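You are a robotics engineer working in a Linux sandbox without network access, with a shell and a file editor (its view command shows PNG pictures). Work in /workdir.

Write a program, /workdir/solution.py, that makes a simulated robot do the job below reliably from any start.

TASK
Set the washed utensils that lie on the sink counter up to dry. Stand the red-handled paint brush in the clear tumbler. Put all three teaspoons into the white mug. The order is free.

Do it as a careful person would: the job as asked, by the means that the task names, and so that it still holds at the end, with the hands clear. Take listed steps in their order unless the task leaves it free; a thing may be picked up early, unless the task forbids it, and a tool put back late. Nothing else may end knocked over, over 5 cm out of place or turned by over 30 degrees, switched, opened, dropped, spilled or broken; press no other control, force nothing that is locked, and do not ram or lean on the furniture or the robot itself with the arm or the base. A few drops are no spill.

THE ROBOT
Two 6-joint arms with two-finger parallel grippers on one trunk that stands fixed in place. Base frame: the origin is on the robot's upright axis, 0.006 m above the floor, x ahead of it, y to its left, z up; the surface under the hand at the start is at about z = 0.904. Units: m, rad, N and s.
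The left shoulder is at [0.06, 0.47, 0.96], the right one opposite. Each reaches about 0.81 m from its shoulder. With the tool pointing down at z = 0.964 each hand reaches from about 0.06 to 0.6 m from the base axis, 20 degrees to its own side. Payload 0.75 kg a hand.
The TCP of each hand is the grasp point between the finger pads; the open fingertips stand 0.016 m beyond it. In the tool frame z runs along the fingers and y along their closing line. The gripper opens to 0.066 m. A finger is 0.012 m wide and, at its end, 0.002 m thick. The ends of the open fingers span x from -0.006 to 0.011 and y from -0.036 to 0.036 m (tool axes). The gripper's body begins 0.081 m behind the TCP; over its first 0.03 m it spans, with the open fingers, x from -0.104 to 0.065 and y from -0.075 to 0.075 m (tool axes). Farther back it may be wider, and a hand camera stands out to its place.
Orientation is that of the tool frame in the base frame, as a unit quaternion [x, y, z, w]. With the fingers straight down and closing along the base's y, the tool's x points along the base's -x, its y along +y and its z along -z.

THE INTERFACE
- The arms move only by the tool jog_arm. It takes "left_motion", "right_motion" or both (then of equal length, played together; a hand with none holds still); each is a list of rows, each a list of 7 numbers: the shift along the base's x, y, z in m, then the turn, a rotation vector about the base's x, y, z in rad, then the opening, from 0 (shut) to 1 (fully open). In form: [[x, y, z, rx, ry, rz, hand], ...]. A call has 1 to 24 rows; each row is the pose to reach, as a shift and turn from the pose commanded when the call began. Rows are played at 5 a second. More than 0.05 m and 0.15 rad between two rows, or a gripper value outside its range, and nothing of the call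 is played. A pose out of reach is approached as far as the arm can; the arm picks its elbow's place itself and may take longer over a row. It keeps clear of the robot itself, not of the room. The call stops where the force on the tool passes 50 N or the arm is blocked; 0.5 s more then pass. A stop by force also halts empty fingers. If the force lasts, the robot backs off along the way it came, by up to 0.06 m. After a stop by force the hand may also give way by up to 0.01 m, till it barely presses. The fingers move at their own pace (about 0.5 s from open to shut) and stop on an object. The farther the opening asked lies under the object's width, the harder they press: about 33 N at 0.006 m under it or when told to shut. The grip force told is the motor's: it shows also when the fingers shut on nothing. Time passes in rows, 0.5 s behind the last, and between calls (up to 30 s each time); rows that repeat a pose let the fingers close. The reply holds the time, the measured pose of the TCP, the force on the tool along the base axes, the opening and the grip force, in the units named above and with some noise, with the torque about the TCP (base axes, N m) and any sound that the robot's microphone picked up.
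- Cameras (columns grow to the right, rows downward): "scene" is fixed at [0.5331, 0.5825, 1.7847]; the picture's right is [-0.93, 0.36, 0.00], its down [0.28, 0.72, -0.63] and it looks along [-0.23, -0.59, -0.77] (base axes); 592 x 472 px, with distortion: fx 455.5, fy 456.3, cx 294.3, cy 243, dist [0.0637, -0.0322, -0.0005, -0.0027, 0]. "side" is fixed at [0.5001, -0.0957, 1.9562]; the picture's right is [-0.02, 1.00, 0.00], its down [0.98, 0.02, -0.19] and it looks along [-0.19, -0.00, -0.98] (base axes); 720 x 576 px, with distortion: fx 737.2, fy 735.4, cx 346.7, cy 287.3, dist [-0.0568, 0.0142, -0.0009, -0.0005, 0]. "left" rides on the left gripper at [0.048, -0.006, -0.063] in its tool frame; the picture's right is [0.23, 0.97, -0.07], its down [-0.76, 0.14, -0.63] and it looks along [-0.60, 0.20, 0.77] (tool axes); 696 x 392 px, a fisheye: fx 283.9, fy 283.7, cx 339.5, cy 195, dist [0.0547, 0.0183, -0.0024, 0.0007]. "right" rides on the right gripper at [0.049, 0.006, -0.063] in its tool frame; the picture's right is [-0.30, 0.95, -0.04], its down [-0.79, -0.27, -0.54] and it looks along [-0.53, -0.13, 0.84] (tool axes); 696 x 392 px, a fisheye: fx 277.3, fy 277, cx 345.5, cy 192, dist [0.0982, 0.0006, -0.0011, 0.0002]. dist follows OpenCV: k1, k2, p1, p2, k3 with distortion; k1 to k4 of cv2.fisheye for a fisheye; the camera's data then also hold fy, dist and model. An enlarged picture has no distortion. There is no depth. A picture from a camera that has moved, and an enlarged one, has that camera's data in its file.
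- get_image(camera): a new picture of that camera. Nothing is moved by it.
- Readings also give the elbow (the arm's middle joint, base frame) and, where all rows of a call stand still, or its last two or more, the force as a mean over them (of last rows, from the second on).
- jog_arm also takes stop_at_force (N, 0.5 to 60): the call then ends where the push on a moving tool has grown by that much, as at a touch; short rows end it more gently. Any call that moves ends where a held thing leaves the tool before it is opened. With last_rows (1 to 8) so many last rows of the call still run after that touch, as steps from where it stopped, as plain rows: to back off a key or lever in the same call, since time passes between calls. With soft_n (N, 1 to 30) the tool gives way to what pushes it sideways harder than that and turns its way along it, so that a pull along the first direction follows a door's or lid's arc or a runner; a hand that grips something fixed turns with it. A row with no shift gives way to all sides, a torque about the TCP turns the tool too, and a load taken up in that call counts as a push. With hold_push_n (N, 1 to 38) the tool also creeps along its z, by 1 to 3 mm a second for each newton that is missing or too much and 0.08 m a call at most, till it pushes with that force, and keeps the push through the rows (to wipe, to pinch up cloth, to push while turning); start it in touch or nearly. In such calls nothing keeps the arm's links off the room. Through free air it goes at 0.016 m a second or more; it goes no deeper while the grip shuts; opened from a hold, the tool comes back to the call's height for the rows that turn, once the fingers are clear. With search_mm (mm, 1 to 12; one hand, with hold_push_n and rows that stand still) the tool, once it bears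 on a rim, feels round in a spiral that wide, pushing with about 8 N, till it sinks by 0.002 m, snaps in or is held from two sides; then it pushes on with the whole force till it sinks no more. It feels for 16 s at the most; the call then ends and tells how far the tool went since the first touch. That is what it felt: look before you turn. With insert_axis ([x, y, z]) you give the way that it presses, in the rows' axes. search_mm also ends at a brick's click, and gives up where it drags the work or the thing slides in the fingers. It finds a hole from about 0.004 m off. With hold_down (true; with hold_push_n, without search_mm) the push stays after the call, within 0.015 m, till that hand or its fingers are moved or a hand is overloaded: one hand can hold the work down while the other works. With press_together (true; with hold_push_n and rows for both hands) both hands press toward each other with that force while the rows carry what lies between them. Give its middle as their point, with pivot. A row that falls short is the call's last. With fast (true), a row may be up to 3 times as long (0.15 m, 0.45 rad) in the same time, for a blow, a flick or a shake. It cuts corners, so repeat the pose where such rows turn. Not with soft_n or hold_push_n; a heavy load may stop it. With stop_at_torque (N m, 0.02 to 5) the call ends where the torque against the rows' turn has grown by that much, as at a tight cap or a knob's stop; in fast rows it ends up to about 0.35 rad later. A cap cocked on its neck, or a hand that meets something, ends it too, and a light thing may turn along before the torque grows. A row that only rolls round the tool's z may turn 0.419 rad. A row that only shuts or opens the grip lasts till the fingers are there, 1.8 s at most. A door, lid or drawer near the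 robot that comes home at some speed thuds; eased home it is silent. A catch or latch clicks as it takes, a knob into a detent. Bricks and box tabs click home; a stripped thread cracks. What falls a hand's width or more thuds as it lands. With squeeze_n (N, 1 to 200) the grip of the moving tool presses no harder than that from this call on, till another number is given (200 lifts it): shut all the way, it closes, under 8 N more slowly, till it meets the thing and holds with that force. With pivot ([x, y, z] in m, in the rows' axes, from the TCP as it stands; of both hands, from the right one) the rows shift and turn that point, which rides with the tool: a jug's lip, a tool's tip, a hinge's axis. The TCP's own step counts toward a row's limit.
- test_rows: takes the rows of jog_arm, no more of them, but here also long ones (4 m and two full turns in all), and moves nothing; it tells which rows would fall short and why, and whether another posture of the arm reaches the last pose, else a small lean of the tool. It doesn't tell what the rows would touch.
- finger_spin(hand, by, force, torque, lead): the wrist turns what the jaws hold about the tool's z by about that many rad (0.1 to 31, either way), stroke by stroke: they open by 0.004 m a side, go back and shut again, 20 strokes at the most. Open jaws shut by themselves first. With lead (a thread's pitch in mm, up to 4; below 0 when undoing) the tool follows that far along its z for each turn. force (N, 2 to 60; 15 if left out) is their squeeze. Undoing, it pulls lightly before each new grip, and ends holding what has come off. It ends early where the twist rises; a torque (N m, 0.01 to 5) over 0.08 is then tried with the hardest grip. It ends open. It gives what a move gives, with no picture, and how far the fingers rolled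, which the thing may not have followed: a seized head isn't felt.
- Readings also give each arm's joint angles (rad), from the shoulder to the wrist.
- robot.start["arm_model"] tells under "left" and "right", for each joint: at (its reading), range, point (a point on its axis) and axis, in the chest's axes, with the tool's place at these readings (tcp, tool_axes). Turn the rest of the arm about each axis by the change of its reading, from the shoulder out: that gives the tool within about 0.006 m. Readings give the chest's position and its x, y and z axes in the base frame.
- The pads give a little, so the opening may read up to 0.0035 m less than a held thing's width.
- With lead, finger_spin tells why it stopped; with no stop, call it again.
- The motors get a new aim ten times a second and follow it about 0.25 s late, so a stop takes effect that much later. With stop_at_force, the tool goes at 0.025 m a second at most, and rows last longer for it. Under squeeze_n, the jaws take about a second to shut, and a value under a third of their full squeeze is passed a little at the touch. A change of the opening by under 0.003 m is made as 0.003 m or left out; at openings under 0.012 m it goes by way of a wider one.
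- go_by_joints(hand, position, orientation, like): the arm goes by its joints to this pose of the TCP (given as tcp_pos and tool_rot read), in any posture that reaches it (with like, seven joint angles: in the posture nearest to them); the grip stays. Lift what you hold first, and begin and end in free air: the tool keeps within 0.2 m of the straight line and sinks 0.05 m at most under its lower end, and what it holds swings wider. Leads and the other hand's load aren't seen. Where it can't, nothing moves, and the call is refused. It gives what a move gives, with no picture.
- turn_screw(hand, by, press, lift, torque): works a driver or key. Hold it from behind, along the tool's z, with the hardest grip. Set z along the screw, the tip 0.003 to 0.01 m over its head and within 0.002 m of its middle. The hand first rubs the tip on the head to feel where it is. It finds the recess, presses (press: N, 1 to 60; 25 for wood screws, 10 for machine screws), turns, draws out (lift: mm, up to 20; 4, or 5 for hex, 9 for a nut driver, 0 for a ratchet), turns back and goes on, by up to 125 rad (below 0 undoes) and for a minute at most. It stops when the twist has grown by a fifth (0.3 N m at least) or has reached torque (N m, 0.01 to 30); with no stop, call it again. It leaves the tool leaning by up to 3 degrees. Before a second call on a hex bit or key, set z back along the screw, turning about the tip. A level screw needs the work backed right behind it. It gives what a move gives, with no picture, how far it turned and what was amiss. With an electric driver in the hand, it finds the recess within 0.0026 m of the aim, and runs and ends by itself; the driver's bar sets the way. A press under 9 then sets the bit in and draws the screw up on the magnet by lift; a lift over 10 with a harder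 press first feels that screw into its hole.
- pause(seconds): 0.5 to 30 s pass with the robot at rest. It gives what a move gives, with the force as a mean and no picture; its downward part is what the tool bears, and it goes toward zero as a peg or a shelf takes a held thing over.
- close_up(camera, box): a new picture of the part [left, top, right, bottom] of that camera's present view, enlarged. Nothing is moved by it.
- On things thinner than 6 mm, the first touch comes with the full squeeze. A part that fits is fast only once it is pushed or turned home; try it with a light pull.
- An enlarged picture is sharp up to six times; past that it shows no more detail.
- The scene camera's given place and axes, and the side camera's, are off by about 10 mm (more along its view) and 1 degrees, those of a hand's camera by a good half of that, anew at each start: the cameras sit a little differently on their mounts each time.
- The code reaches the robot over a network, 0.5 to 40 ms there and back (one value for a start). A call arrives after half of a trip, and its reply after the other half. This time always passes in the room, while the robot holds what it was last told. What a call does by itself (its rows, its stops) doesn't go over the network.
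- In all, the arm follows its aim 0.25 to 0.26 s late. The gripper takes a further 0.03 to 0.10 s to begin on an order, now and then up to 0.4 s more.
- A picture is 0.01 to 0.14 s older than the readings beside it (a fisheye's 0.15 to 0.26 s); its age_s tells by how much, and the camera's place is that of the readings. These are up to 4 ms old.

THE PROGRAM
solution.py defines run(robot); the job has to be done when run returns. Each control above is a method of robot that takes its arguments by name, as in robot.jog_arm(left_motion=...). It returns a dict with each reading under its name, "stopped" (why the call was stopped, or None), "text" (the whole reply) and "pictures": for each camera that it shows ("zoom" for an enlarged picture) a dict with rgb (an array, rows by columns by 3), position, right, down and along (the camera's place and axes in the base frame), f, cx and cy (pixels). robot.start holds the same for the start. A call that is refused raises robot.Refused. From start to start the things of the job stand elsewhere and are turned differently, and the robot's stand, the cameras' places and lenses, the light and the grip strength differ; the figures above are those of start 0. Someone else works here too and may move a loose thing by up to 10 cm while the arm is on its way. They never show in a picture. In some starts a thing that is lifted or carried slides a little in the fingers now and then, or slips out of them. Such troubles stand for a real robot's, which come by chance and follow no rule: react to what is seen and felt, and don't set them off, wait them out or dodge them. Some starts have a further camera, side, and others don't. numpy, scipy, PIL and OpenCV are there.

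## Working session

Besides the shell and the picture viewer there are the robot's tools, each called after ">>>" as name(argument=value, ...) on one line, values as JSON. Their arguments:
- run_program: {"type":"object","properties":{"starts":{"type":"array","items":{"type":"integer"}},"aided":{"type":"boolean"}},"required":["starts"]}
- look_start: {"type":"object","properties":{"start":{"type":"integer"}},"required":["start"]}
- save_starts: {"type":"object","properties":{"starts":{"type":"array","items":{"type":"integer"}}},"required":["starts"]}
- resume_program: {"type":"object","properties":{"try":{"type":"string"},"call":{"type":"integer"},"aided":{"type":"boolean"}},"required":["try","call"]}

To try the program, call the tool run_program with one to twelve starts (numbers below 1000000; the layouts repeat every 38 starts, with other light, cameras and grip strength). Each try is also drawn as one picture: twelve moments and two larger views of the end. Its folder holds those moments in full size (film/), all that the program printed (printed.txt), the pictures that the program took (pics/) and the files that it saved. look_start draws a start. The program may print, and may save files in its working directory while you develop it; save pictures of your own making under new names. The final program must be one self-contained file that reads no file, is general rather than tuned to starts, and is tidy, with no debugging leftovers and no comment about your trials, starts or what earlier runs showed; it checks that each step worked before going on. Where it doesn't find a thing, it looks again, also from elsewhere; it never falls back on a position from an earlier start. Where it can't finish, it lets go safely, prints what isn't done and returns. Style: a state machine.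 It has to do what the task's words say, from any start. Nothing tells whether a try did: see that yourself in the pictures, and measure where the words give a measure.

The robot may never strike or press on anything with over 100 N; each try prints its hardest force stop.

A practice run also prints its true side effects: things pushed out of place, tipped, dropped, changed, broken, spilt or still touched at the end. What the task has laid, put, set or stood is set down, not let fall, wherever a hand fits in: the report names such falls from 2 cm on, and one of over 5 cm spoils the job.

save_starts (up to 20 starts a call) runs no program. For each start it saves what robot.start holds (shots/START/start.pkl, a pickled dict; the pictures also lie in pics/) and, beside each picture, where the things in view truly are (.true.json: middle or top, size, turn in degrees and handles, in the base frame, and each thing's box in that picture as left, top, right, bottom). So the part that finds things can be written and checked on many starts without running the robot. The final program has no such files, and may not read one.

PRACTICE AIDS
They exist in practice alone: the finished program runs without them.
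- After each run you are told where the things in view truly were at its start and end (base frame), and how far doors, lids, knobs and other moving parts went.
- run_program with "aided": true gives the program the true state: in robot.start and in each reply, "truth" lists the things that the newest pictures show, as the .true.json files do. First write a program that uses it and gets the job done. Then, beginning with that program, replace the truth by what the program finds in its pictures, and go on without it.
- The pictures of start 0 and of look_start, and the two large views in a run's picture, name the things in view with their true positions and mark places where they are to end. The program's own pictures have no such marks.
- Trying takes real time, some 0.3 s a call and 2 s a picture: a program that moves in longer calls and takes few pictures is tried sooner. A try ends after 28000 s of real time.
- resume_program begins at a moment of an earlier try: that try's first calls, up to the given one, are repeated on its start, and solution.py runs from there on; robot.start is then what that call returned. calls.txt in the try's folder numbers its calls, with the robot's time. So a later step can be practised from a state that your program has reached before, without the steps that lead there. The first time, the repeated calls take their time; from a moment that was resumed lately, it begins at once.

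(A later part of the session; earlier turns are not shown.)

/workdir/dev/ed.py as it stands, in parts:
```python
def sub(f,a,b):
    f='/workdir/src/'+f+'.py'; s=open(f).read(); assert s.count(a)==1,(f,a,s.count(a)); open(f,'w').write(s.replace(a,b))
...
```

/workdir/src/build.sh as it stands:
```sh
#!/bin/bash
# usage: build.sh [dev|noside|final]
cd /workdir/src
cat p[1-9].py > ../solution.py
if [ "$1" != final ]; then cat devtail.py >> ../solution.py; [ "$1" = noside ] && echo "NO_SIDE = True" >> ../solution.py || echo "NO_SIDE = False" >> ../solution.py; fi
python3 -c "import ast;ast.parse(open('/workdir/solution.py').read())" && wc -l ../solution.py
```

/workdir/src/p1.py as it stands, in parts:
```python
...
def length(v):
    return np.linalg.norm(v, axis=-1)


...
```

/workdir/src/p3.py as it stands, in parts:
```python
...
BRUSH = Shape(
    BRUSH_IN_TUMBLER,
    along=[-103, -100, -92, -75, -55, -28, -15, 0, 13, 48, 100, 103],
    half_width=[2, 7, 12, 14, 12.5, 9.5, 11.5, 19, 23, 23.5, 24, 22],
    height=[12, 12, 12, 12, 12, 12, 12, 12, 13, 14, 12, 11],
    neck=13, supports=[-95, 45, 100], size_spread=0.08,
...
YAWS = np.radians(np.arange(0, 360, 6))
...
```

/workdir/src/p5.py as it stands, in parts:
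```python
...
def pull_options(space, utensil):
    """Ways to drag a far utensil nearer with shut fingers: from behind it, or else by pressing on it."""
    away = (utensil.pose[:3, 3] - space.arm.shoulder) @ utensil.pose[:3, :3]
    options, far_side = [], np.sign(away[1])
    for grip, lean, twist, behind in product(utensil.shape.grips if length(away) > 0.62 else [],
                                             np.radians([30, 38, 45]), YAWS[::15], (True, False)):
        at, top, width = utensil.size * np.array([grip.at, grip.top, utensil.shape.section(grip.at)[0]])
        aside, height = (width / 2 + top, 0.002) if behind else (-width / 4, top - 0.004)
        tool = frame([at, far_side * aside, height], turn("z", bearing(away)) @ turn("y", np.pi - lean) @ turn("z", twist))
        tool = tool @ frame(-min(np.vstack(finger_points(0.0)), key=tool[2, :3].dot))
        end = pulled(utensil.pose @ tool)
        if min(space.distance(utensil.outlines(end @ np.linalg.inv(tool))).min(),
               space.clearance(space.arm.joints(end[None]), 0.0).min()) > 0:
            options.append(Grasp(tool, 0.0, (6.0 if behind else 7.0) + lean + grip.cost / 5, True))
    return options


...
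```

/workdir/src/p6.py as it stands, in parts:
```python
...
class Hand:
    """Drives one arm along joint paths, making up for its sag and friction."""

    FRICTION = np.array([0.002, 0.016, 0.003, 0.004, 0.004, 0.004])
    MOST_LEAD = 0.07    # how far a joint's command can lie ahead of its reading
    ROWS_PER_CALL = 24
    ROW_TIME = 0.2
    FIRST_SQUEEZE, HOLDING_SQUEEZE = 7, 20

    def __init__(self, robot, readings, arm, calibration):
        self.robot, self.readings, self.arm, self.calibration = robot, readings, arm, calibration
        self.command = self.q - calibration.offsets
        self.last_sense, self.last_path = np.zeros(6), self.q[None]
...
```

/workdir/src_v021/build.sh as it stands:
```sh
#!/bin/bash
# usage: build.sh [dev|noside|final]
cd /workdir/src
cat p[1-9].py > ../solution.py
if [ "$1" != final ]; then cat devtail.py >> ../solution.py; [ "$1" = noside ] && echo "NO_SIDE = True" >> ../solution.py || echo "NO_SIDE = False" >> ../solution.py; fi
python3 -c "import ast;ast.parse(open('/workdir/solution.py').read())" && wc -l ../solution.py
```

```bash
cd /workdir; cat src/p4.py
```

```text
# ---------------------------------------------------------------- free space

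class Room:
    """Where the counter is bare, and how high the rest may be, judged by the sight lines that reach bare stone."""

    TALLEST = 0.6
    DOUBT = 0.01        # how far edges and corners may stand out beyond what is seen of them
    LEVELS = np.arange(0.07, 0.35, 0.01)

    def __init__(self, views, grid, shoulder, idle_arm, earlier=None):
        self.fine, self.grid = grid.coarser(2), grid.coarser(8)
        patterns = np.array([view.speckle(grid) for view in views])
        self.agreement = np.array([likeness(own, others)[::2, ::2]
                                   for own, others in zip(patterns, patterns.sum(0) - patterns)])
        bare = np.array([blur(image, 2) > 0.55 for image in self.agreement])
        labels, _ = ndimage.label(cv2.morphologyEx((bare.sum(0) >= 2).astype(np.uint8), cv2.MORPH_OPEN, disc(4)))
        self.bare = (labels > 0) & (np.bincount(labels.ravel())[labels] * self.fine.cell**2 > 0.01)
        self.heights = self.carve(views, bare & self.bare)
        if earlier:
            self.bare, self.depth = self.bare | earlier.bare, earlier.depth
            self.heights = np.minimum(self.heights, earlier.heights)
        else:
            self.depth, along = self.counter_axes(shoulder)
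            self.heights[self.sink_end(views, along) & (self.heights > 0.1)] = 0.1
            self.heights[self.depth < 0.02] = 0.0
        self.heights[cKDTree(idle_arm * [1, 1, 0]).query(self.grid.points())[0] < 0.03] = self.TALLEST
        inner = cv2.erode(cv2.dilate(self.bare[::4, ::4].astype(np.uint8), disc(6)), disc(12))
        self.outside = ndimage.distance_transform_edt(inner == 0) * self.grid.cell
        self.leave_out([], [])

    def carve(self, views, bare):
        heights = np.full((self.grid.size, self.grid.size), self.TALLEST)
        masks = [cv2.erode(mask.astype(np.float32), disc(2)) for mask in bare]
        for level, (view, mask) in product(self.LEVELS[::-1], list(zip(views, masks))):
            eye = view.pose[:3, 3]
            if eye[2] > level + 0.01:
                ends = eye + (self.grid.points() - eye) * eye[2] / (eye[2] - level)
                heights[sample(mask, self.fine.cells(ends).astype(np.float32)) > 0.5] = level
        return heights * (heights > self.LEVELS[0])

    def counter_axes(self, shoulder):
        """Each cell's distance behind the counter's front edge, and along it from the middle of the grid."""
        cells = self.grid.points() - shoulder
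        stone = np.vstack([cells[self.bare[::4, ::4]], cells.mean((0, 1))])
        normals = compass(np.radians(sorted(range(-80, 81), key=abs)))
        depths = stone @ normals.T
        edge = np.percentile(depths, 0.5, axis=0)
        best = np.argmax((depths < edge + 0.02).sum(0) * (edge > 0.05))
        return cells @ normals[best] - edge[best], (cells - stone[-1]) @ np.cross(UP, normals[best])

    def sink_end(self, views, along):
        """The front of the counter's paler end. The sink there shows no stone, and yet it is low."""
        pale = sum(view.flat(view.rgb.min(2) * view.clear, self.grid) for view in views)
        seen = sum(view.flat(view.clear, self.grid) for view in views)
        ends = [(way * along > 0) & (self.depth < np.minimum(0.24 + 0.5 * way * along, 0.34)) for way in (1, -1)]
        hidden = (self.heights > 0) & (self.depth > 0.05)
        return max(ends, key=lambda end: pale[end & hidden].sum() / (seen[end & hidden].sum() + 100))

    def leave_out(self, vessels, utensils):
        """Makes the distance field of everything but these things, whose shapes are known more exactly."""
        islands, _ = ndimage.label(self.heights > 0, np.ones((3, 3)))
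        away = cKDTree(np.vstack([-UP, *(utensil.points for utensil in utensils)])).query(self.grid.points())[0] > 0.03
        heights = self.heights * np.isin(islands, islands[away | (self.heights > 0.14)])
        for vessel in vessels:
            apart = length(self.grid.points() - vessel.centre) - vessel.radius
            heights[(apart < 0.015) | (apart < 0.06) & (heights < vessel.height + 0.06)] = 0.0
        solid = np.arange(50)[:, None, None] * self.grid.cell < heights - 1e-6
        field = (ndimage.distance_transform_edt(~solid) - ndimage.distance_transform_edt(solid)) * self.grid.cell
        self.field = field - np.clip(0.4 * field, 0, self.DOUBT)

    def off_counter(self, points):
        """How far points lie outside the part of the counter where a falling thing would stay."""
        columns, rows = np.moveaxis(self.grid.cells(points), -1, 0)
        return ndimage.map_coordinates(self.outside, [rows, columns], order=1, mode="nearest")

    def targets(self):
        """Spots on and beside the bare stone, at which a survey should look."""
        near = cv2.dilate(self.bare[::4, ::4].astype(np.uint8), disc(6)) > 0
        near |= length(self.grid.points()[..., :2] - self.grid.centre) < 0.15
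        return self.grid.points()[::3, ::3][(near & (self.depth > 0) & (self.depth < 0.5))[::3, ::3]]

    def distance(self, points):
        columns, rows = np.moveaxis(self.grid.cells(points), -1, 0)
        return ndimage.map_coordinates(self.field, [points[..., 2] / self.grid.cell, rows, columns],
                                       order=1, mode="nearest")


class Space:
    """The arm's clearance from the room, from upright cylinders and from single points."""

    def __init__(self, arm, room, vessels, points=()):
        self.arm, self.room, self.vessels = arm, room, vessels
        self.points = cKDTree(np.vstack([-UP, *points]))

    def to_things(self, points, entered=None):
        least = np.ones(points.shape[:-1])
        for vessel in self.vessels:
            out = length((points - vessel.centre)[..., :2]) - vessel.radius
            out = (np.abs(out) if vessel is entered else out) - 0.0025
            over = points[..., 2] - vessel.height
            least = np.minimum(least, np.where((out > 0) & (over > 0), np.hypot(out, over), np.maximum(out, over)))
        low = points[..., 2] < self.points.maxes[2] + 0.04
        least[low] = np.minimum(least[low], self.points.query(points[low], distance_upper_bound=0.05)[0] - 0.003)
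        return least

    def distance(self, points):
        return np.minimum(self.room.distance(points), self.to_things(points))

    def gaps(self, q, opening, held=None, entered=None):
        """At each posture, the gaps of hand, forearm and load to the counter, to the room and to the things.

        The fingers and their load may come down to the counter.
        """
        elbow, wrist, tool = self.arm.links(q)
        hand, forearm = place(tool, hand_points(opening)), np.linspace(elbow, wrist, 9, axis=-2)
        gaps = [hand[..., finger_points(opening)[..., 0].size:, 2], forearm[..., 2] - 0.05]
        for points, radius in [(hand, 0.0), (forearm, 0.04)] + ([(place(tool, held.points), 0.0)] if held else []):
            gaps += [self.room.distance(points) - radius, self.to_things(points, entered) - radius]
        return np.stack([gap.min(-1) for gap in gaps], -1)

    def clearance(self, q, opening, held=None, entered=None):
        return self.gaps(q, opening, held, entered).min(-1)


class Scene:
    """What a survey shows: the room, the vessels, and the utensils on the counter and in the vessels."""

    def __init__(self, views, room, known_vessels, spoons_expected):
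        self.views, self.room, self.grid = views, room, room.fine
        self.edges = EdgeMap(views, self.grid)
        self.stone = np.clip(np.sort(room.agreement, 0)[-3:].mean(0), 0, 1)
        shade = blur(self.mosaic([np.log(view.rgb + np.float32(20)).mean(2) for view in views], 0.0), 1.5)
        self.odd_shade = np.abs(shade - np.median(shade[room.bare]))
        self.vessels = self.find_vessels()
        self.recognise(known_vessels)
        self.lying = self.find_brush()
        self.lying += self.find_spoons(spoons_expected)
        self.standing = [utensil for shape in (SPOON, BRUSH) if self.vessel(shape.goal.vessel)
                         for utensil in find_standing(views, self.vessel(shape.goal.vessel), Utensil(shape, np.eye(4)))]
        self.mug_handle = self.find_mug_handle()
        room.leave_out(self.vessels, self.lying)

    def vessel(self, name):
        return next((vessel for vessel in self.vessels if vessel.name == name), None)

    def read(self, image, points):
        return sample(image, self.grid.cells(points).astype(np.float32)[None])[0]

    def still_bare(self, views, line):
        """Whether new views still show the stone that the survey showed in and around an outline."""
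        grid = Grid(line.mean(0), 0.15, self.grid.cell / 2)
        before = sum(view.speckle(grid) for view in self.views)
        covered = np.array([cv2.erode(view.covers(grid), disc(3)) > 0 for view in views])
        same = covered & np.array([likeness(view.speckle(grid), before) > 0.3 for view in views])
        was_bare = sample(self.stone, self.grid.cells(grid.points()).astype(np.float32)) > 0.7
        inside = cv2.fillPoly(np.zeros(before.shape, np.uint8), [np.round(grid.cells(line)).astype(np.int32)], 1)
        log('bare', (was_bare & covered.any(0) & ~same.any(0))[cv2.dilate(inside, disc(5)) > 0].mean().round(2))
        return (was_bare & covered.any(0) & ~same.any(0))[cv2.dilate(inside, disc(5)) > 0].mean() < 0.2

    def find_vessels(self):
        sizes = list(product((0.084, 0.089, 0.094, 0.099), (0.031, 0.035, 0.039)))
        scores = np.array([self.edges.scan(radius * CIRCLE, height) for height, radius in sizes])
        found = []
        for row, column in peaks(scores.max(0) * cv2.dilate(self.room.bare.astype(np.uint8), disc(24)), 41, 0.15, 5):
            guess = [*self.grid.points([column, row])[:2], *sizes[scores[:, row, column].argmax()]]
            rim, score = fit_outline(self.views, rim_lines, guess, [0.005, 0.005, 0.006, 0.004])
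            if score > 0.5 and 0.027 < rim[3] < 0.043 and 0.078 < rim[2] < 0.108:
                cameras = {view.camera for view in self.views if outline_score([view], rim_lines(rim)[None]) > 0.4}
                found.append(Vessel(self.name_vessel(rim), rim, cameras))
        return found

    def recognise(self, known):
        """Vessels keep their names when they are moved, and their places when they aren't seen."""
        unseen, unnamed = list(known), list(self.vessels)
        for old, new in sorted(product(known, self.vessels), key=lambda pair: length(pair[0].centre - pair[1].centre)):
            if old in unseen and new in unnamed and length(old.centre - new.centre) < 0.14:
                new.name = old.name
                if length(old.centre - new.centre) < 0.01:
                    new.seen_by |= old.seen_by
                unseen.remove(old)
                unnamed.remove(new)
        self.vessels += [old for old in unseen if not self.vessel(old.name)]

    def name_vessel(self, rim):
        """The stone shows through the tumbler; the taller mug is white all over; a jar only has a white lid."""
        middle, through, wall = rim_lines(rim * [1, 1, 0.9, 0.5]), [], []
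        for view, agreement in zip(self.views, self.room.agreement):
            eye = view.pose[:3, 3]
            through.append(self.read(agreement, eye + (middle - eye) * eye[2] / (eye[2] - middle[0, 2])).mean())
            near = rim[:3] + rim[3] * compass(bearing(eye - rim[:3]) + np.linspace(-1, 1, 20))
            pixels = view.project(np.array([near - 0.025 * UP, near, 2 * rim[:3] - near]))
            if sample(view.clear, pixels).mean() > 0.8:
                shades = np.median(sample(view.rgb, pixels)[..., 1], -1)
                wall.append(shades[0] / (shades[1:].max() + 1))
        if np.mean(sorted(through)[-2:]) - 0.32 > 20 * (rim[2] - 0.092) and max(through) > 0.25:
            return "tumbler"
        return "mug" if wall and np.median(wall) > 0.3 and rim[3] > 0.034 else "jar"

    def find_mug_handle(self):
        """Points on the mug's handle."""
        mug = self.vessel("mug")
        if mug is None:
            return np.zeros((0, 3))
        bow = np.linspace(0.15, np.pi, 14)
        sides = [vector(mug.radius + span * np.sin(bow), y, mug.height - 0.04 + span * np.cos(bow))
                 for span, y in ((0.031, 0), (0.038, 0), (0.035, 0.005), (0.035, -0.005))]
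        loops = np.array([place(frame(mug.centre, turn("z", YAWS)), side) for side in sides])
        return np.vstack(loops[:, np.argmax(sum(outline_score(self.views, loop[:, :10]) for loop in loops))])

    def candidates(self, shapes, image, part, most):
        """Fitted utensils where the edges follow the outline and the image stands out inside the given part."""
        scores = np.array([self.edges.scan(shapes[0].points @ spin.T, 0.008)
                           * np.maximum(contrast(image, part @ spin.T, self.grid.cell), 0) for spin in turn("z", YAWS)])
        for row, column in peaks(scores.max(0), 15, 0.01, most):
            pose = frame(self.grid.points([column, row]), turn("z", YAWS[scores[:, row, column].argmax()]))
            yield max((fit_lying(self.views, Utensil(shape, pose), 0.008) for shape in shapes), key=lambda fit: fit[1])

    def mosaic(self, images, height):
        seen = [view.covers(self.grid, height) for view in self.views]
        total = sum(view.flat(image, self.grid, height) * s for view, image, s in zip(self.views, images, seen))
        return total / np.maximum(sum(seen), 1)

    def find_brush(self):
        red = self.mosaic([redness(view.rgb) for view in self.views], 0.012)
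        return [brush for brush, score in self.candidates([BRUSH], red, BRUSH.handle, 3) if score > 0.5][:1]

    def plausibility(self, spoon):
        """A true spoon has a clear, curved bowl and plain stone around it, unlike the steel edges of the sink."""
        beside = spoon.shape.points[1:] + np.sign(spoon.shape.points[1:]) * [0, 0.012, 0]
        sides = place(spoon.pose, beside).reshape(2, -1, 3)
        stone = self.read(self.stone, np.vstack(sides)).mean()
        shade = max(self.read(self.odd_shade, side).mean() for side in sides)
        edges_beside = outline_score(self.views, sides).max()
        bowl = outline_score(self.views, place(spoon.pose, spoon.shape.head)[None])[0]
        flatness = self.read(self.stone, place(spoon.pose, vector(np.linspace(0.035, 0.06, 8), 0, 0))).mean()
        faults = [0.62 - stone, shade - 0.2, 2 * (edges_beside - 0.22), 2 * (0.26 - bowl), flatness - 0.4]
        return bowl + stone / 2 - np.maximum(faults, 0).sum()

    def find_spoons(self, expected):
        """Spoons are narrow gaps in the stone's pattern that have the right outline."""
        filled = cv2.morphologyEx(self.stone, cv2.MORPH_CLOSE, disc(7))
        gaps = (filled - self.stone) * np.clip(4 * filled - 2, 0, 1)
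        for brush in self.lying:
            cv2.fillPoly(gaps, [np.round(self.grid.cells(brush.points)).astype(np.int32)], 0.0)
        found = self.candidates([SPOON, SPOON_FACE_DOWN], gaps - 0.5 * self.stone, SPOON.points, 20)
        rated = [(score + self.plausibility(spoon), spoon) for spoon, score in found if score > 0.35]
        spoons = []
        for rating, spoon in sorted(rated, key=lambda pair: -pair[0]):
            apart = [np.median(cKDTree(other.points).query(part)[0]) for other in self.lying + spoons
                     for part in (spoon.points, place(spoon.pose, spoon.shape.head))]
            if min(apart, default=1) > 0.01 and rating > (0.95 if len(spoons) < expected else 1.17):
                spoons.append(spoon)
        log('   spoons', [(round(float(r), 2), round(float(self.room.off_counter(s.pose[None, :3, 3])[0]), 2)) for r, s in rated if s in spoons], max([round(float(r), 2) for r, s in rated if all(length(s.pose[:3, 3] - o.pose[:3, 3]) > 0.04 for o in spoons)], default=0))
        return spoons[:SPOONS_IN_MUG.count]
```

```bash
cd /workdir; cat dev/ed.py; cat dev/lg.sh; python3 - <<'E'
import sys; sys.path.insert(0,'dev')
from ed import *
sub('p5','''    """Ways to drag a far utensil nearer with shut fingers: from behind it, or else by pressing on it."""''','''    """Ways to drag a far utensil nearer with shut fingers: from behind it, or else by pressing on the brush."""''')
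sub('p5','''    options, far_side = [], np.sign(away[1])
    for grip, lean, twist, behind in product(utensil.shape.grips if length(away) > 0.62 else [],
                                             np.radians([30, 38, 45]), YAWS[::15], (True, False)):''','''    options, far_side = [], np.sign(away[1])
    for grip, lean, twist, behind in product(utensil.shape.grips if length(away) > 0.62 else [], np.radians([30, 38, 45]),
                                             YAWS[::15], (True, False) if utensil.shape is BRUSH else (True,)):''')
sub('p6','MOST_LEAD = 0.07    #','MOST_LEAD = 0.1     #')
E
src/build.sh noside
```

```text
def sub(f,a,b):
    f='/workdir/src/'+f+'.py'; s=open(f).read(); assert s.count(a)==1,(f,a,s.count(a)); open(f,'w').write(s.replace(a,b))
def between(f,a,b,new):
    f='/workdir/src/'+f+'.py'; s=open(f).read(); i=s.index(a); j=s.index(b,i) if b else len(s); open(f,'w').write(s[:i]+new+s[j:])
#!/bin/bash
# usage: lg.sh RUN [grep -v pattern]
grep -Ev "${2:-  move|STATE}" /workdir/runs/$1/log.txt | sed -E 's/np\.float(32|64)\(([^)]*)\)/\2/g; s/array\(\[ */[/g; s/ *\]\)/]/g; s/  +/ /g; s/, /,/g; s/teaspoon/s/g; s/paint brush/b/g; s/tumbler/t/g; s/'"'"'//g' | cut -c1-${W:-170}
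1780 ../solution.py
```

>>> run_program(starts=[38,39,40,45,46,50,62,74], aided=true)

```text
start 38: the program ran to its end; ended at 418 s after 236 calls; force stops 0; side effects: none; picture: runs/024_start38/film.png
truly, at the start (base frame, m): teaspoon middle [0.373, -0.113, 0.911], turned -108.0 degrees; transfer-wrapped mug middle [0.421, 0.075, 0.951], turned 128.0 degrees; teaspoon middle [0.432, -0.105, 0.911], turned -95.0 degrees; teaspoon middle [0.31, -0.02, 0.911], turned 93.0 degrees; paint brush middle [0.518, -0.153, 0.912], turned 51.0 degrees; tumbler middle [0.443, -0.298, 0.947], turned 165.0 degrees; tall steel canister lid middle [0.644, -0.364, 1.18], turned 163.0 degrees; paper towel roll middle [0.388, -0.546, 1.344], turned -180.0 degrees; chalkboard sign middle [0.666, -0.154, 1.067], turned -105.0 degrees; tall steel canister middle [0.644, -0.364, 1.047], turned 163.0 degrees; tap spout middle [0.678, 0.653, 1.176], turned to 0.0 degrees (shut 0.0, open 60.0)
truly, at the end (base frame, m): teaspoon middle [0.441, 0.066, 0.966], turned -100.0 degrees; transfer-wrapped mug middle [0.421, 0.075, 0.951], turned 128.0 degrees; teaspoon middle [0.439, 0.055, 0.966], turned 178.0 degrees; teaspoon middle [0.437, 0.071, 0.968], turned -88.0 degrees; paint brush middle [0.473, -0.281, 1.002], turned 32.0 degrees; tumbler middle [0.444, -0.298, 0.947], turned 165.0 degrees; tall steel canister lid middle [0.644, -0.364, 1.18], turned 163.0 degrees; paper towel roll middle [0.388, -0.546, 1.344], turned -180.0 degrees; chalkboard sign middle [0.666, -0.154, 1.067], turned -105.0 degrees; tall steel canister middle [0.644, -0.364, 1.047], turned 163.0 degrees; tap spout middle [0.678, 0.653, 1.176], turned to 0.0 degrees (shut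 0.0, open 60.0); jar of cloves middle [0.545, 0.093, 0.95], turned -150.0 degrees
truly, parts that move: tap spout turns from 0 (shut) to 60 (open) degrees: 0 at the start, 0 to 0 on the way, 0 at the end; spoon drawer slides from 0 (shut) to 351 (open) mm: 0 at the start, 0 to 0 on the way, 0 at the end; microwave door turns from 0 (shut) to 100 (open) degrees: 0 at the start, 0 to 0 on the way, 0 at the end
Done.
loc sur IN IN IN MOVE IN cho fin
real time 863 cpu 103

start 39: the program ran to its end; ended at 659 s after 401 calls; force stops 0; side effects: none; picture: runs/024_start39/film.png
truly, at the start (base frame, m): teaspoon middle [0.514, -0.042, 0.922], turned -75.0 degrees; transfer-wrapped mug middle [0.573, 0.099, 0.962], turned 26.0 degrees; teaspoon middle [0.587, -0.114, 0.922], turned -82.0 degrees; teaspoon middle [0.693, -0.098, 0.922], turned 94.0 degrees; paint brush middle [0.476, -0.157, 0.924], turned 103.0 degrees; tumbler middle [0.61, -0.297, 0.96], turned -165.0 degrees
truly, at the end (base frame, m): teaspoon middle [0.568, 0.094, 0.979], turned -144.0 degrees; transfer-wrapped mug middle [0.573, 0.099, 0.962], turned 26.0 degrees; teaspoon middle [0.566, 0.088, 0.978], turned -148.0 degrees; teaspoon middle [0.559, 0.084, 0.977], turned 120.0 degrees; paint brush middle [0.641, -0.266, 1.018], turned 56.0 degrees; tumbler middle [0.621, -0.294, 0.96], turned -163.0 degrees
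truly, parts that move: spoon drawer slides from 0 (shut) to 351 (open) mm: 67 at the start, 67 to 67 on the way, 67 at the end; microwave door turns from 0 (shut) to 100 (open) degrees: 0 at the start, 0 to 0 on the way, 0 at the end; microwave turntable turns from 0 (shut) to 90 (open) degrees: 0 at the start, 0 to 0 on the way, 0 at the end
Done.
loc sur MOVE IN MOVE cho app gra car aim car aim car aim ins rel sur cho app pul sur MOVE set set set set set sur cho app gra car aim car aim car aim car aim car set sur cho app gra car aim car aim car aim car aim ins rel sur IN cho fin
real time 1432 cpu 139

start 40: the program ran to its end; ended at 531 s after 294 calls; force stops 0; side effects: none; picture: runs/024_start40/film.png
truly, at the start (base frame, m): teaspoon middle [0.442, -0.118, 0.917], turned -82.0 degrees; transfer-wrapped mug middle [0.506, -0.255, 0.957], turned 152.0 degrees; teaspoon middle [0.507, -0.125, 0.917], turned -104.0 degrees; teaspoon middle [0.581, -0.097, 0.917], turned -110.0 degrees; paint brush middle [0.389, -0.109, 0.918], turned -93.0 degrees; tumbler middle [0.471, 0.002, 0.955], turned -88.0 degrees; paper towel roll middle [0.439, -0.557, 1.344], turned 177.0 degrees; tall steel canister lid middle [0.696, -0.387, 1.197], turned -153.0 degrees
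truly, at the end (base frame, m): teaspoon middle [0.532, -0.253, 0.974], turned -166.0 degrees; transfer-wrapped mug middle [0.506, -0.255, 0.957], turned 152.0 degrees; teaspoon middle [0.529, -0.265, 0.972], turned -149.0 degrees; teaspoon middle [0.526, -0.249, 0.973], turned -157.0 degrees; paint brush middle [0.489, 0.032, 1.012], turned 59.0 degrees; tumbler middle [0.471, 0.002, 0.955], turned -88.0 degrees; paper towel roll middle [0.439, -0.557, 1.344], turned 177.0 degrees
truly, parts that move: spoon drawer slides from 0 (shut) to 351 (open) mm: 0 at the start, 0 to 0 on the way, 0 at the end; microwave door turns from 0 (shut) to 100 (open) degrees: 0 at the start, 0 to 0 on the way, 0 at the end; microwave turntable turns from 0 (shut) to 90 (open) degrees: 0 at the start, 0 to 0 on the way, 0 at the end
Done.
loc sur MOVE cho app gra rec sur IN MOVE set IN IN cho app gra car aim car aim ins rel sur cho fin
real time 1278 cpu 131

start 45: the program ran to its end; ended at 441 s after 267 calls; force stops 0; side effects: none; picture: runs/024_start45/film.png
truly, at the start (base frame, m): teaspoon middle [0.533, -0.171, 0.921], turned -67.0 degrees; transfer-wrapped mug middle [0.572, 0.0, 0.961], turned -94.0 degrees; teaspoon middle [0.599, -0.147, 0.921], turned -91.0 degrees; teaspoon middle [0.427, -0.127, 0.921], turned 108.0 degrees; paint brush middle [0.691, -0.187, 0.922], turned 108.0 degrees; tumbler middle [0.554, -0.357, 0.956], turned -105.0 degrees
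truly, at the end (base frame, m): teaspoon middle [0.577, 0.028, 0.977], turned -70.0 degrees; transfer-wrapped mug middle [0.572, 0.0, 0.961], turned -94.0 degrees; teaspoon middle [0.575, 0.024, 0.977], turned -128.0 degrees; teaspoon middle [0.574, 0.035, 0.978], turned -146.0 degrees; paint brush middle [0.585, -0.346, 1.01], turned 21.0 degrees; tumbler middle [0.554, -0.357, 0.956], turned -105.0 degrees
truly, parts that move: spoon drawer slides from 0 (shut) to 351 (open) mm: 0 at the start, 0 to 0 on the way, 0 at the end; microwave door turns from 0 (shut) to 100 (open) degrees: 0 at the start, 0 to 0 on the way, 0 at the end
Done.
loc sur IN IN MOVE IN cho app pul sur MOVE cho app gra car aim car aim ins rel sur cho fin
real time 896 cpu 106

start 46: the program ran to its end; ended at 530 s after 299 calls; force stops 0; side effects: none; picture: runs/024_start46/film.png
truly, at the start (base frame, m): teaspoon middle [0.495, -0.171, 0.918], turned 106.0 degrees; transfer-wrapped mug middle [0.501, -0.348, 0.958], turned -176.0 degrees; teaspoon middle [0.545, -0.192, 0.918], turned -69.0 degrees; teaspoon middle [0.676, -0.271, 0.918], turned 97.0 degrees; paint brush middle [0.399, -0.231, 0.919], turned -91.0 degrees; tumbler middle [0.467, 0.001, 0.957], turned -74.0 degrees
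truly, at the end (base frame, m): teaspoon middle [0.52, -0.359, 0.975], turned 122.0 degrees; transfer-wrapped mug middle [0.501, -0.348, 0.958], turned -176.0 degrees; teaspoon middle [0.523, -0.352, 0.974], turned 117.0 degrees; teaspoon middle [0.462, -0.338, 0.974], turned 153.0 degrees; paint brush middle [0.5, 0.015, 1.015], turned 25.0 degrees; tumbler middle [0.468, 0.001, 0.957], turned -74.0 degrees
truly, parts that move: spoon drawer slides from 0 (shut) to 351 (open) mm: 59.3 at the start, 59.3 to 59.3 on the way, 59.3 at the end; microwave door turns from 0 (shut) to 100 (open) degrees: 0 at the start, 0 to 0 on the way, 0 at the end
Done.
loc sur MOVE IN MOVE IN MOVE sur cho app gra car aim car aim car aim car aim car aim ins rel sur IN cho fin
real time 1331 cpu 156

start 50: the program ran to its end; ended at 535 s after 291 calls; force stops 0; side effects: none; picture: runs/024_start50/film.png
truly, at the start (base frame, m): teaspoon middle [0.435, -0.225, 0.926], turned 92.0 degrees; transfer-wrapped mug middle [0.474, -0.374, 0.966], turned -113.0 degrees; teaspoon middle [0.477, -0.192, 0.926], turned -80.0 degrees; teaspoon middle [0.559, -0.208, 0.926], turned 81.0 degrees; paint brush middle [0.356, -0.22, 0.927], turned -90.0 degrees; tumbler middle [0.509, 0.031, 0.963], turned 47.0 degrees; tall steel canister lid middle [0.64, -0.443, 1.194], turned 159.0 degrees; paper towel roll middle [0.414, -0.636, 1.36], turned 177.0 degrees; tall steel canister middle [0.64, -0.443, 1.061], turned 159.0 degrees
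truly, at the end (base frame, m): teaspoon middle [0.489, -0.359, 0.98], turned -167.0 degrees; transfer-wrapped mug middle [0.474, -0.374, 0.966], turned -113.0 degrees; teaspoon middle [0.477, -0.367, 0.981], turned 106.0 degrees; teaspoon middle [0.479, -0.352, 0.988], turned 103.0 degrees; paint brush middle [0.527, 0.057, 1.02], turned 51.0 degrees; tumbler middle [0.506, 0.029, 0.963], turned 47.0 degrees; tall steel canister lid middle [0.64, -0.443, 1.194], turned 159.0 degrees; paper towel roll middle [0.414, -0.636, 1.36], turned 177.0 degrees; tall steel canister middle [0.64, -0.443, 1.061], turned 159.0 degrees
truly, parts that move: spoon drawer slides from 0 (shut) to 351 (open) mm: 61.5 at the start, 61.5 to 61.5 on the way, 61.5 at the end; microwave door turns from 0 (shut) to 100 (open) degrees: 0 at the start, 0 to 0 on the way, 0 at the end; microwave turntable turns from 0 (shut) to 90 (open) degrees: 0 at the start, 0 to 0 on the way, 0 at the end
Step GRASP was cut short: stopped in row 7 (right hand): the held thing left the tool; the commanded pose is now the measured one
Done.
loc sur MOVE IN IN MOVE sur IN cho app gra rec sur IN cho fin
real time 1137 cpu 162

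start 62: the program ran to its end; ended at 701 s after 398 calls; force stops 0; side effects: glass tipped; glass was pushed out of place; picture: runs/024_start62/film.png
truly, at the start (base frame, m): teaspoon middle [0.505, -0.14, 0.923], turned 48.0 degrees; transfer-wrapped mug middle [0.494, -0.36, 0.963], turned -157.0 degrees; teaspoon middle [0.57, -0.164, 0.923], turned -110.0 degrees; teaspoon middle [0.642, -0.239, 0.923], turned 93.0 degrees; paint brush middle [0.407, -0.2, 0.924], turned 84.0 degrees; tumbler middle [0.522, 0.018, 0.959], turned -72.0 degrees; tall steel canister lid middle [0.643, -0.459, 1.202], turned -173.0 degrees; paper towel roll middle [0.457, -0.623, 1.357], turned 173.0 degrees; tall steel canister middle [0.643, -0.459, 1.064], turned -173.0 degrees
truly, at the end (base frame, m): teaspoon middle [0.524, -0.356, 0.98], turned -123.0 degrees; transfer-wrapped mug middle [0.494, -0.368, 0.963], turned -154.0 degrees; teaspoon middle [0.521, -0.362, 0.978], turned -143.0 degrees; teaspoon middle [0.515, -0.348, 0.981], turned -167.0 degrees; paint brush middle [0.619, 0.321, 0.754], turned 89.0 degrees; tumbler middle [0.581, 0.055, 0.953], turned -24.0 degrees; tall steel canister lid middle [0.643, -0.459, 1.202], turned -173.0 degrees; paper towel roll middle [0.457, -0.623, 1.357], turned 173.0 degrees; tall steel canister middle [0.643, -0.459, 1.064], turned -173.0 degrees
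truly, parts that move: spoon drawer slides from 0 (shut) to 351 (open) mm: 0 at the start, 0 to 0 on the way, 0 at the end; microwave door turns from 0 (shut) to 100 (open) degrees: 0 at the start, 0 to 0 on the way, 0 at the end; microwave turntable turns from 0 (shut) to 90 (open) degrees: 0 at the start, 0 to 0 on the way, 0 at the end; little fan switch turns from -22 (shut) to 22 (open) degrees: -22 at the start, -22 to -22 on the way, -22 at the end
Step GRASP was cut short: stopped in row 7 (right hand): the held thing left the tool; the commanded pose is now the measured one
Step SURVEY was cut short: out of reach
Step SURVEY was cut short: out of reach
Not done: 1 x paint brush not in the tumbler
loc sur cho app gra car aim car aim ins rel sur cho app gra rec sur MOVE cho app gra car aim car aim ins rel sur MOVE sur IN rec sur cho app sur cho app gra car aim car aim ins rel sur cho sur rec sur cho sur cho sur cho fin
real time 1472 cpu 180

start 74: the program ran to its end; ended at 343 s after 192 calls; force stops 0; side effects: none; picture: runs/024_start74/film.png
truly, at the start (base frame, m): teaspoon middle [0.368, -0.253, 0.92], turned 81.0 degrees; transfer-wrapped mug middle [0.413, -0.461, 0.96], turned -99.0 degrees; teaspoon middle [0.527, -0.236, 0.92], turned -79.0 degrees; teaspoon middle [0.591, -0.23, 0.92], turned 89.0 degrees; paint brush middle [0.47, -0.242, 0.921], turned 98.0 degrees; tumbler middle [0.504, -0.08, 0.958], turned -18.0 degrees; silk rose sprig middle [0.319, 0.896, 1.05], turned -91.0 degrees; paper towel roll middle [0.455, -0.71, 1.339], turned 179.0 degrees; tall steel canister lid middle [0.686, -0.498, 1.184], turned -175.0 degrees; silk rose sprig middle [0.381, 0.885, 1.086], turned -1.0 degrees; tall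 steel canister middle [0.686, -0.498, 1.054], turned -175.0 degrees
truly, at the end (base frame, m): teaspoon middle [0.41, -0.454, 0.978], turned 119.0 degrees; transfer-wrapped mug middle [0.413, -0.458, 0.96], turned -99.0 degrees; teaspoon middle [0.416, -0.444, 0.976], turned 96.0 degrees; teaspoon middle [0.415, -0.45, 0.976], turned 121.0 degrees; paint brush middle [0.521, -0.05, 1.015], turned 60.0 degrees; tumbler middle [0.504, -0.08, 0.958], turned -18.0 degrees; silk rose sprig middle [0.319, 0.896, 1.05], turned -91.0 degrees; paper towel roll middle [0.455, -0.71, 1.339], turned 179.0 degrees; tall steel canister lid middle [0.686, -0.498, 1.184], turned -175.0 degrees; silk rose sprig middle [0.381, 0.885, 1.086], turned -1.0 degrees; tall steel canister middle [0.686, -0.498, 1.054], turned -175.0 degrees
truly, parts that move: spoon drawer slides from 0 (shut) to 351 (open) mm: 0 at the start, 0 to 0 on the way, 0 at the end; microwave door turns from 0 (shut) to 100 (open) degrees: 0 at the start, 0 to 0 on the way, 0 at the end
Done.
loc sur IN IN IN IN cho fin
real time 699 cpu 106
```

```bash
cd /workdir; W=220 dev/lg.sh 024_start62 '  move' | tail -62 | head -50; cat dev/show.py; cat dev/tr.py
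```

```text
 887 rim mug scene 0.80 1.00 [-0. -0.]
 887 STATE INSERT 232
 900 bottom 27 0.0059 [0. 3. 1.]
 900 rim mug scene 0.70 0.78 [-0. -8.]
 900 STATE RELEASE 237
 906 STATE SURVEY 239
 928 CALL 249 jog_arm None [right hand out of reach,approached as far as the arm can: row 10 (row 10: the arm is stretched; short by 0.004 m and 0.07 rad)]
 928 STATE RECOVER 249
 930 STATE SURVEY 250
 972 spoons [] 1.51
 975 survey 28 [(b,[0.407,-0.204])] [s,s] [(jar,[0.69 ,-0.093]),(mug,[0.511,-0.364]),(t,[0.523,0.015])]
 975 STATE CHOOSE 266
 975 plans [(1.1,28/-10/0,None),(3.2,28/0/0,28/-10/0)]
 975 STATE APPROACH 266
 992 hover 29 0.23 [2.2 3.7]
 992 STATE SURVEY 270
 1043 spoons [] 1.21
 1045 survey 30 [(b,[0.494,-0.219])] [s,s] [(jar,[0.69 ,-0.093]),(mug,[0.511,-0.364]),(t,[0.524,0.014])]
 1045 STATE CHOOSE 286
 1046 plans [(1.1,28/-10/0,None),(3.1,28/0/0,28/-10/0)]
 1046 STATE APPROACH 286
 1075 hover 31 0.76 [ 1.1 -0.5]
 1075 rim jar scene 0.78 0.40 [-0. 1.]
 1075 rim t scene 0.83 1.00 [ 1. -0.]
 1075 STATE GRASP 291
 1093 shut 47.4 18.4 tip 0.1 off [-0.5 -0.8 -0.4]
 1097 held 32 0.67 open 47.4 tip [ 2. -1. 7.] roll 8
 1097 STATE CARRY 302
 1097 carry (0.4,[0.452,0.096,0.887])
 1104 STATE AIM 303
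 1106 held 33 0.62 open 47.4 tip [-2. 3. 13.] roll -5
 1106 rim t scene 0.76 1.00 [-1. 1.]
 1106 STATE CARRY 305
 1106 carry (0.8,[0.229,0.255,0.939])
 1109 STATE AIM 306
 1111 held 34 0.61 open 47.4 tip [-0. 1. -1.] roll 4
 1111 rim t scene 0.79 1.00 [-1. 1.]
 1111 STATE INSERT 308
 1123 bottom 35 0.0474 [-1. 0. 1.]
 1123 rim t right 0.73 0.65 [-1. -2.]
 1123 rim t scene 0.79 0.71 [-2. 2.]
 1123 STATE RELEASE 313
 1135 STATE SURVEY 315
 1193 spoons [] 0.76
 1196 survey 36 [] [s,s] [(jar,[0.69 ,-0.093]),(mug,[0.51 ,-0.365]),(t,[0.524,0.014])]
 1196 STATE CHOOSE 332
 1196 STATE SURVEY 332
 1254 CALL 347 jog_arm None [right hand out of reach,approached as far as the arm can: row 8 (row 8: the arm is stretched; short by 0.004 m and 0.017 rad)]
 1254 STATE RECOVER 347
 1258 STATE SURVEY 348
from lib import *
# usage: show.py RUN n[:view] ...   overlays of dumps
run=sys.argv[1]; ims=[]; S=int(__import__('os').environ.get('S',400)); N=int(__import__('os').environ.get('N',4))
SH={'teaspoon':SPOON,'paint brush':BRUSH}
for a in sys.argv[2:]:
    n,_,k=a.partition(':'); f=glob.glob(f'/workdir/runs/{run}/{int(n):03d}_*.pkl')[0]; d=load(f); v=d['views'][int(k or 0)]
    im=v.rgb[...,::-1].copy(); T=d['arm'].tool(d['q'])
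    def draw(P,c,r=1):
        for p in v.project(P): cv2.circle(im,(int(round(p[0])),int(round(p[1]))),r,c,-1)
    if d.get('held'): h=d['held']; draw(place(T@h[1],SH[h[0]].points*h[2]),(0,255,0))
    if 'lying' in d: h=d['lying']; draw(place(h[1],SH[h[0]].points*h[2]),(0,255,0))
    for r in d.get('rims',[])+([d['rim']] if 'rim' in d else []): draw(rim_lines(r),(255,0,255),2)
    for P in d.get('lines',[]): draw(P,(0,255,255))
    h,w=im.shape[:2]; m=max(h,w); im=cv2.copyMakeBorder(im,0,m-h,0,m-w,cv2.BORDER_CONSTANT)
    im=cv2.resize(im,(S,S),interpolation=cv2.INTER_AREA); cv2.putText(im,a+' '+f.split('_')[-1][:-4],(4,14),0,0.5,(0,255,255),1); ims.append(im)
sheet(ims,min(N,len(ims)))
import pickle,glob,sys,numpy as np
# prints the dumps at which a vessel's true place changed
for run in sorted(glob.glob('/workdir/runs/'+sys.argv[1])):
    last={}
    for f in sorted(glob.glob(run+'/*.pkl')):
        d=pickle.load(open(f,'rb')); T=d['truth'] or []
        if isinstance(T,dict): T=[t for v in T.values() for t in v]
        for t in T:
            n=t.get('name') or t.get('thing')
            if not n.endswith(('mug','tumbler','canister','sign','cloves')) or 'centre' not in t: continue
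            p=np.array(t['centre'])
            if n in last and np.linalg.norm(p-last[n])>0.0025: print(run.split('/')[-1],f.split('/')[-1][:-4],n[-8:],((p-last[n])*1e3).round())
            last[n]=p
```

View /workdir/runs/024_start62/film.png

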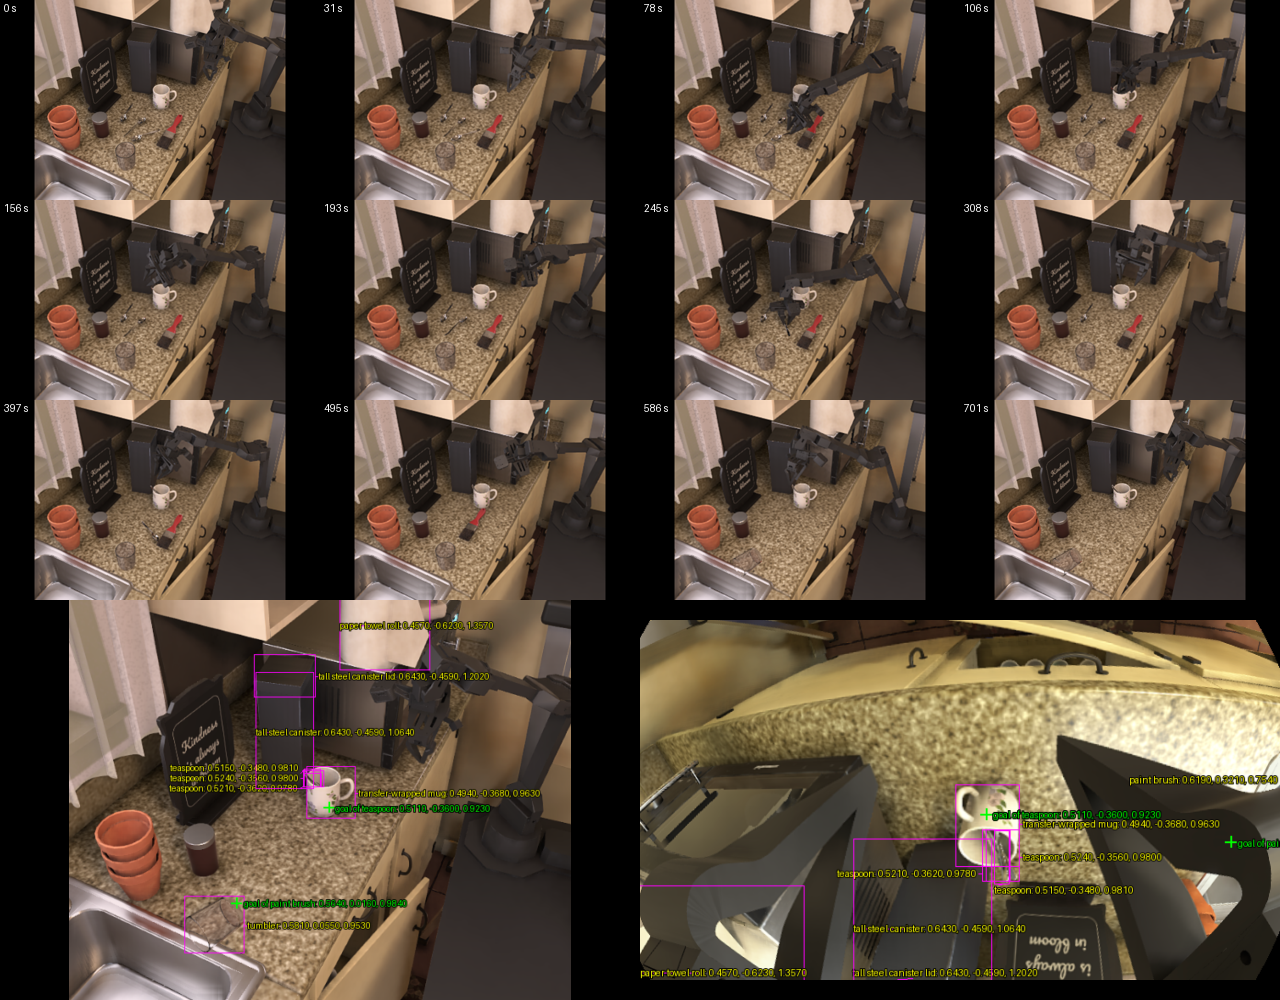

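```bash
cd /workdir; awk '$1>=1075 && $1<=1150' runs/024_start62/log.txt | cut -c1-220; cd dev; S=500 N=3 python3 show.py 024_start62 32:0 33:0 34:0 35:0 35:1 36:0; grep -n "" ../runs/024_start62/calls.txt | sed -n 310,320p | cut -c1-250
```

```text
 1075 hover 31 0.76 [ 1.1 -0.5]
 1075    rim jar scene 0.78 0.40 [-0.  1.]
 1075    rim tumbler scene 0.83 1.00 [ 1. -0.]
 1075 STATE GRASP 291
 1078   move 292 t 526.3 to [ 0.499 -0.183  0.044] err [ 1.7 -0.7  1.9] dq [  0   4 -13  -8   7   5] lead 0.065 F [-8.3, -4.3, 0.1]
 1080   move 293 t 527.6 to [ 0.499 -0.185  0.028] err [ 1.1  1.2 -6. ] dq [-1 12 -2  6 -7  2] lead 0.066 F [28.4, 20.9, 4.0]
 1082   move 294 t 528.8 to [ 0.499 -0.185  0.028] err [-0.7 -1.3 -1.5] dq [-1  6 -5 -2 11 -2] lead 0.066 F [20.7, 14.1, -0.5]
 1085   move 295 t 530.3 to [ 0.498 -0.187  0.016] err [1.  1.3 1.7] dq [ 1  0 -6  0 -1 -1] lead 0.062 F [27.3, 19.8, 3.7]
 1086   move 296 t 531.4 to [ 0.499 -0.186  0.016] err [ 0.2 -0.4  0.6] dq [-1 -3  2  0 -2  0] lead 0.063 F [22.0, 16.1, 1.2]
 1093 shut 47.4 18.4 tip 0.1 off [-0.5 -0.8 -0.4]
 1096   move 300 t 536.8 to [ 0.499 -0.181  0.051] err [-1.4 -0.5  2.2] dq [  1 -10  11  -2  -3   0] lead 0.075 F [-26.7, -19.7, -9.2]
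 1097 held 32 0.67 open 47.4 tip [ 2. -1.  7.] roll 8
 1097 STATE CARRY 302
 1097 carry (0.4, array([0.452, 0.096, 0.887]))
 1104   move 303 t 541.2 to [0.545 0.013 0.243] err [  2.    5.9 -11.7] dq [ 13  38 -41 -47  30  45] lead 0.1 F [21.3, 21.9, 10.3]
 1104 STATE AIM 303
 1106 held 33 0.62 open 47.4 tip [-2.  3. 13.] roll -5
 1106    rim tumbler scene 0.76 1.00 [-1.  1.]
 1106 STATE CARRY 305
 1106 carry (0.8, array([0.229, 0.255, 0.939]))
 1109   move 306 t 542.9 to [0.525 0.017 0.248] err [ 1.1  0.2 -3.8] dq [ -3  -3  20   4 -23  -4] lead 0.1 F [21.0, 21.6, 7.1]
 1109 STATE AIM 306
 1111 held 34 0.61 open 47.4 tip [-0.  1. -1.] roll 4
 1111    rim tumbler scene 0.79 1.00 [-1.  1.]
 1111 STATE INSERT 308
 1114   move 309 t 544.8 to [0.528 0.022 0.225] err [-2.9 -3.1  4.5] dq [ -1 -19  18   4  -1  -9] lead 0.091 F [-18.8, -23.9, -13.1]
 1117   move 310 t 546.8 to [0.535 0.03  0.178] err [-1.3  0.5 -0.3] dq [ 1 -3  5  4 -1 -2] lead 0.089 F [-20.7, -23.9, -11.6]
 1121   move 311 t 548.7 to [0.538 0.034 0.154] err [-1.   0.3  0.6] dq [ 1 -1 -1  5  4 -4] lead 0.085 F [-22.1, -25.1, -11.5]
 1123 bottom 35 0.0474 [-1.  0.  1.]
 1123    rim tumbler right 0.73 0.65 [-1. -2.]
 1123    rim tumbler scene 0.79 0.71 [-2.  2.]
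 1123 STATE RELEASE 313
 1135   move 315 t 553.8 to [0.502 0.002 0.211] err [3.9 2.  0.3] dq [ -3  18 -30   3   8  -2] lead 0.082 F [20.5, 22.0, 6.9]
 1135 STATE SURVEY 315
 1147   move 319 t 559.3 to [ 0.476 -0.277  0.25 ] err [-3.3 -0.1  9.2] dq [   2  100 -209    0  165  -42] lead 0.1 F [-18.3, -9.4, -15.6]
310:310 546.8 s jog_arm
311:311 548.7 s jog_arm
312:312 548.7 s close_up
313:313 548.8 s close_up
314:314 551.2 s jog_arm
315:315 553.8 s jog_arm
316:316 554.7 s jog_arm
317:317 554.7 s close_up
318:318 554.8 s close_up
319:319 559.3 s jog_arm
320:320 559.3 s close_up
```

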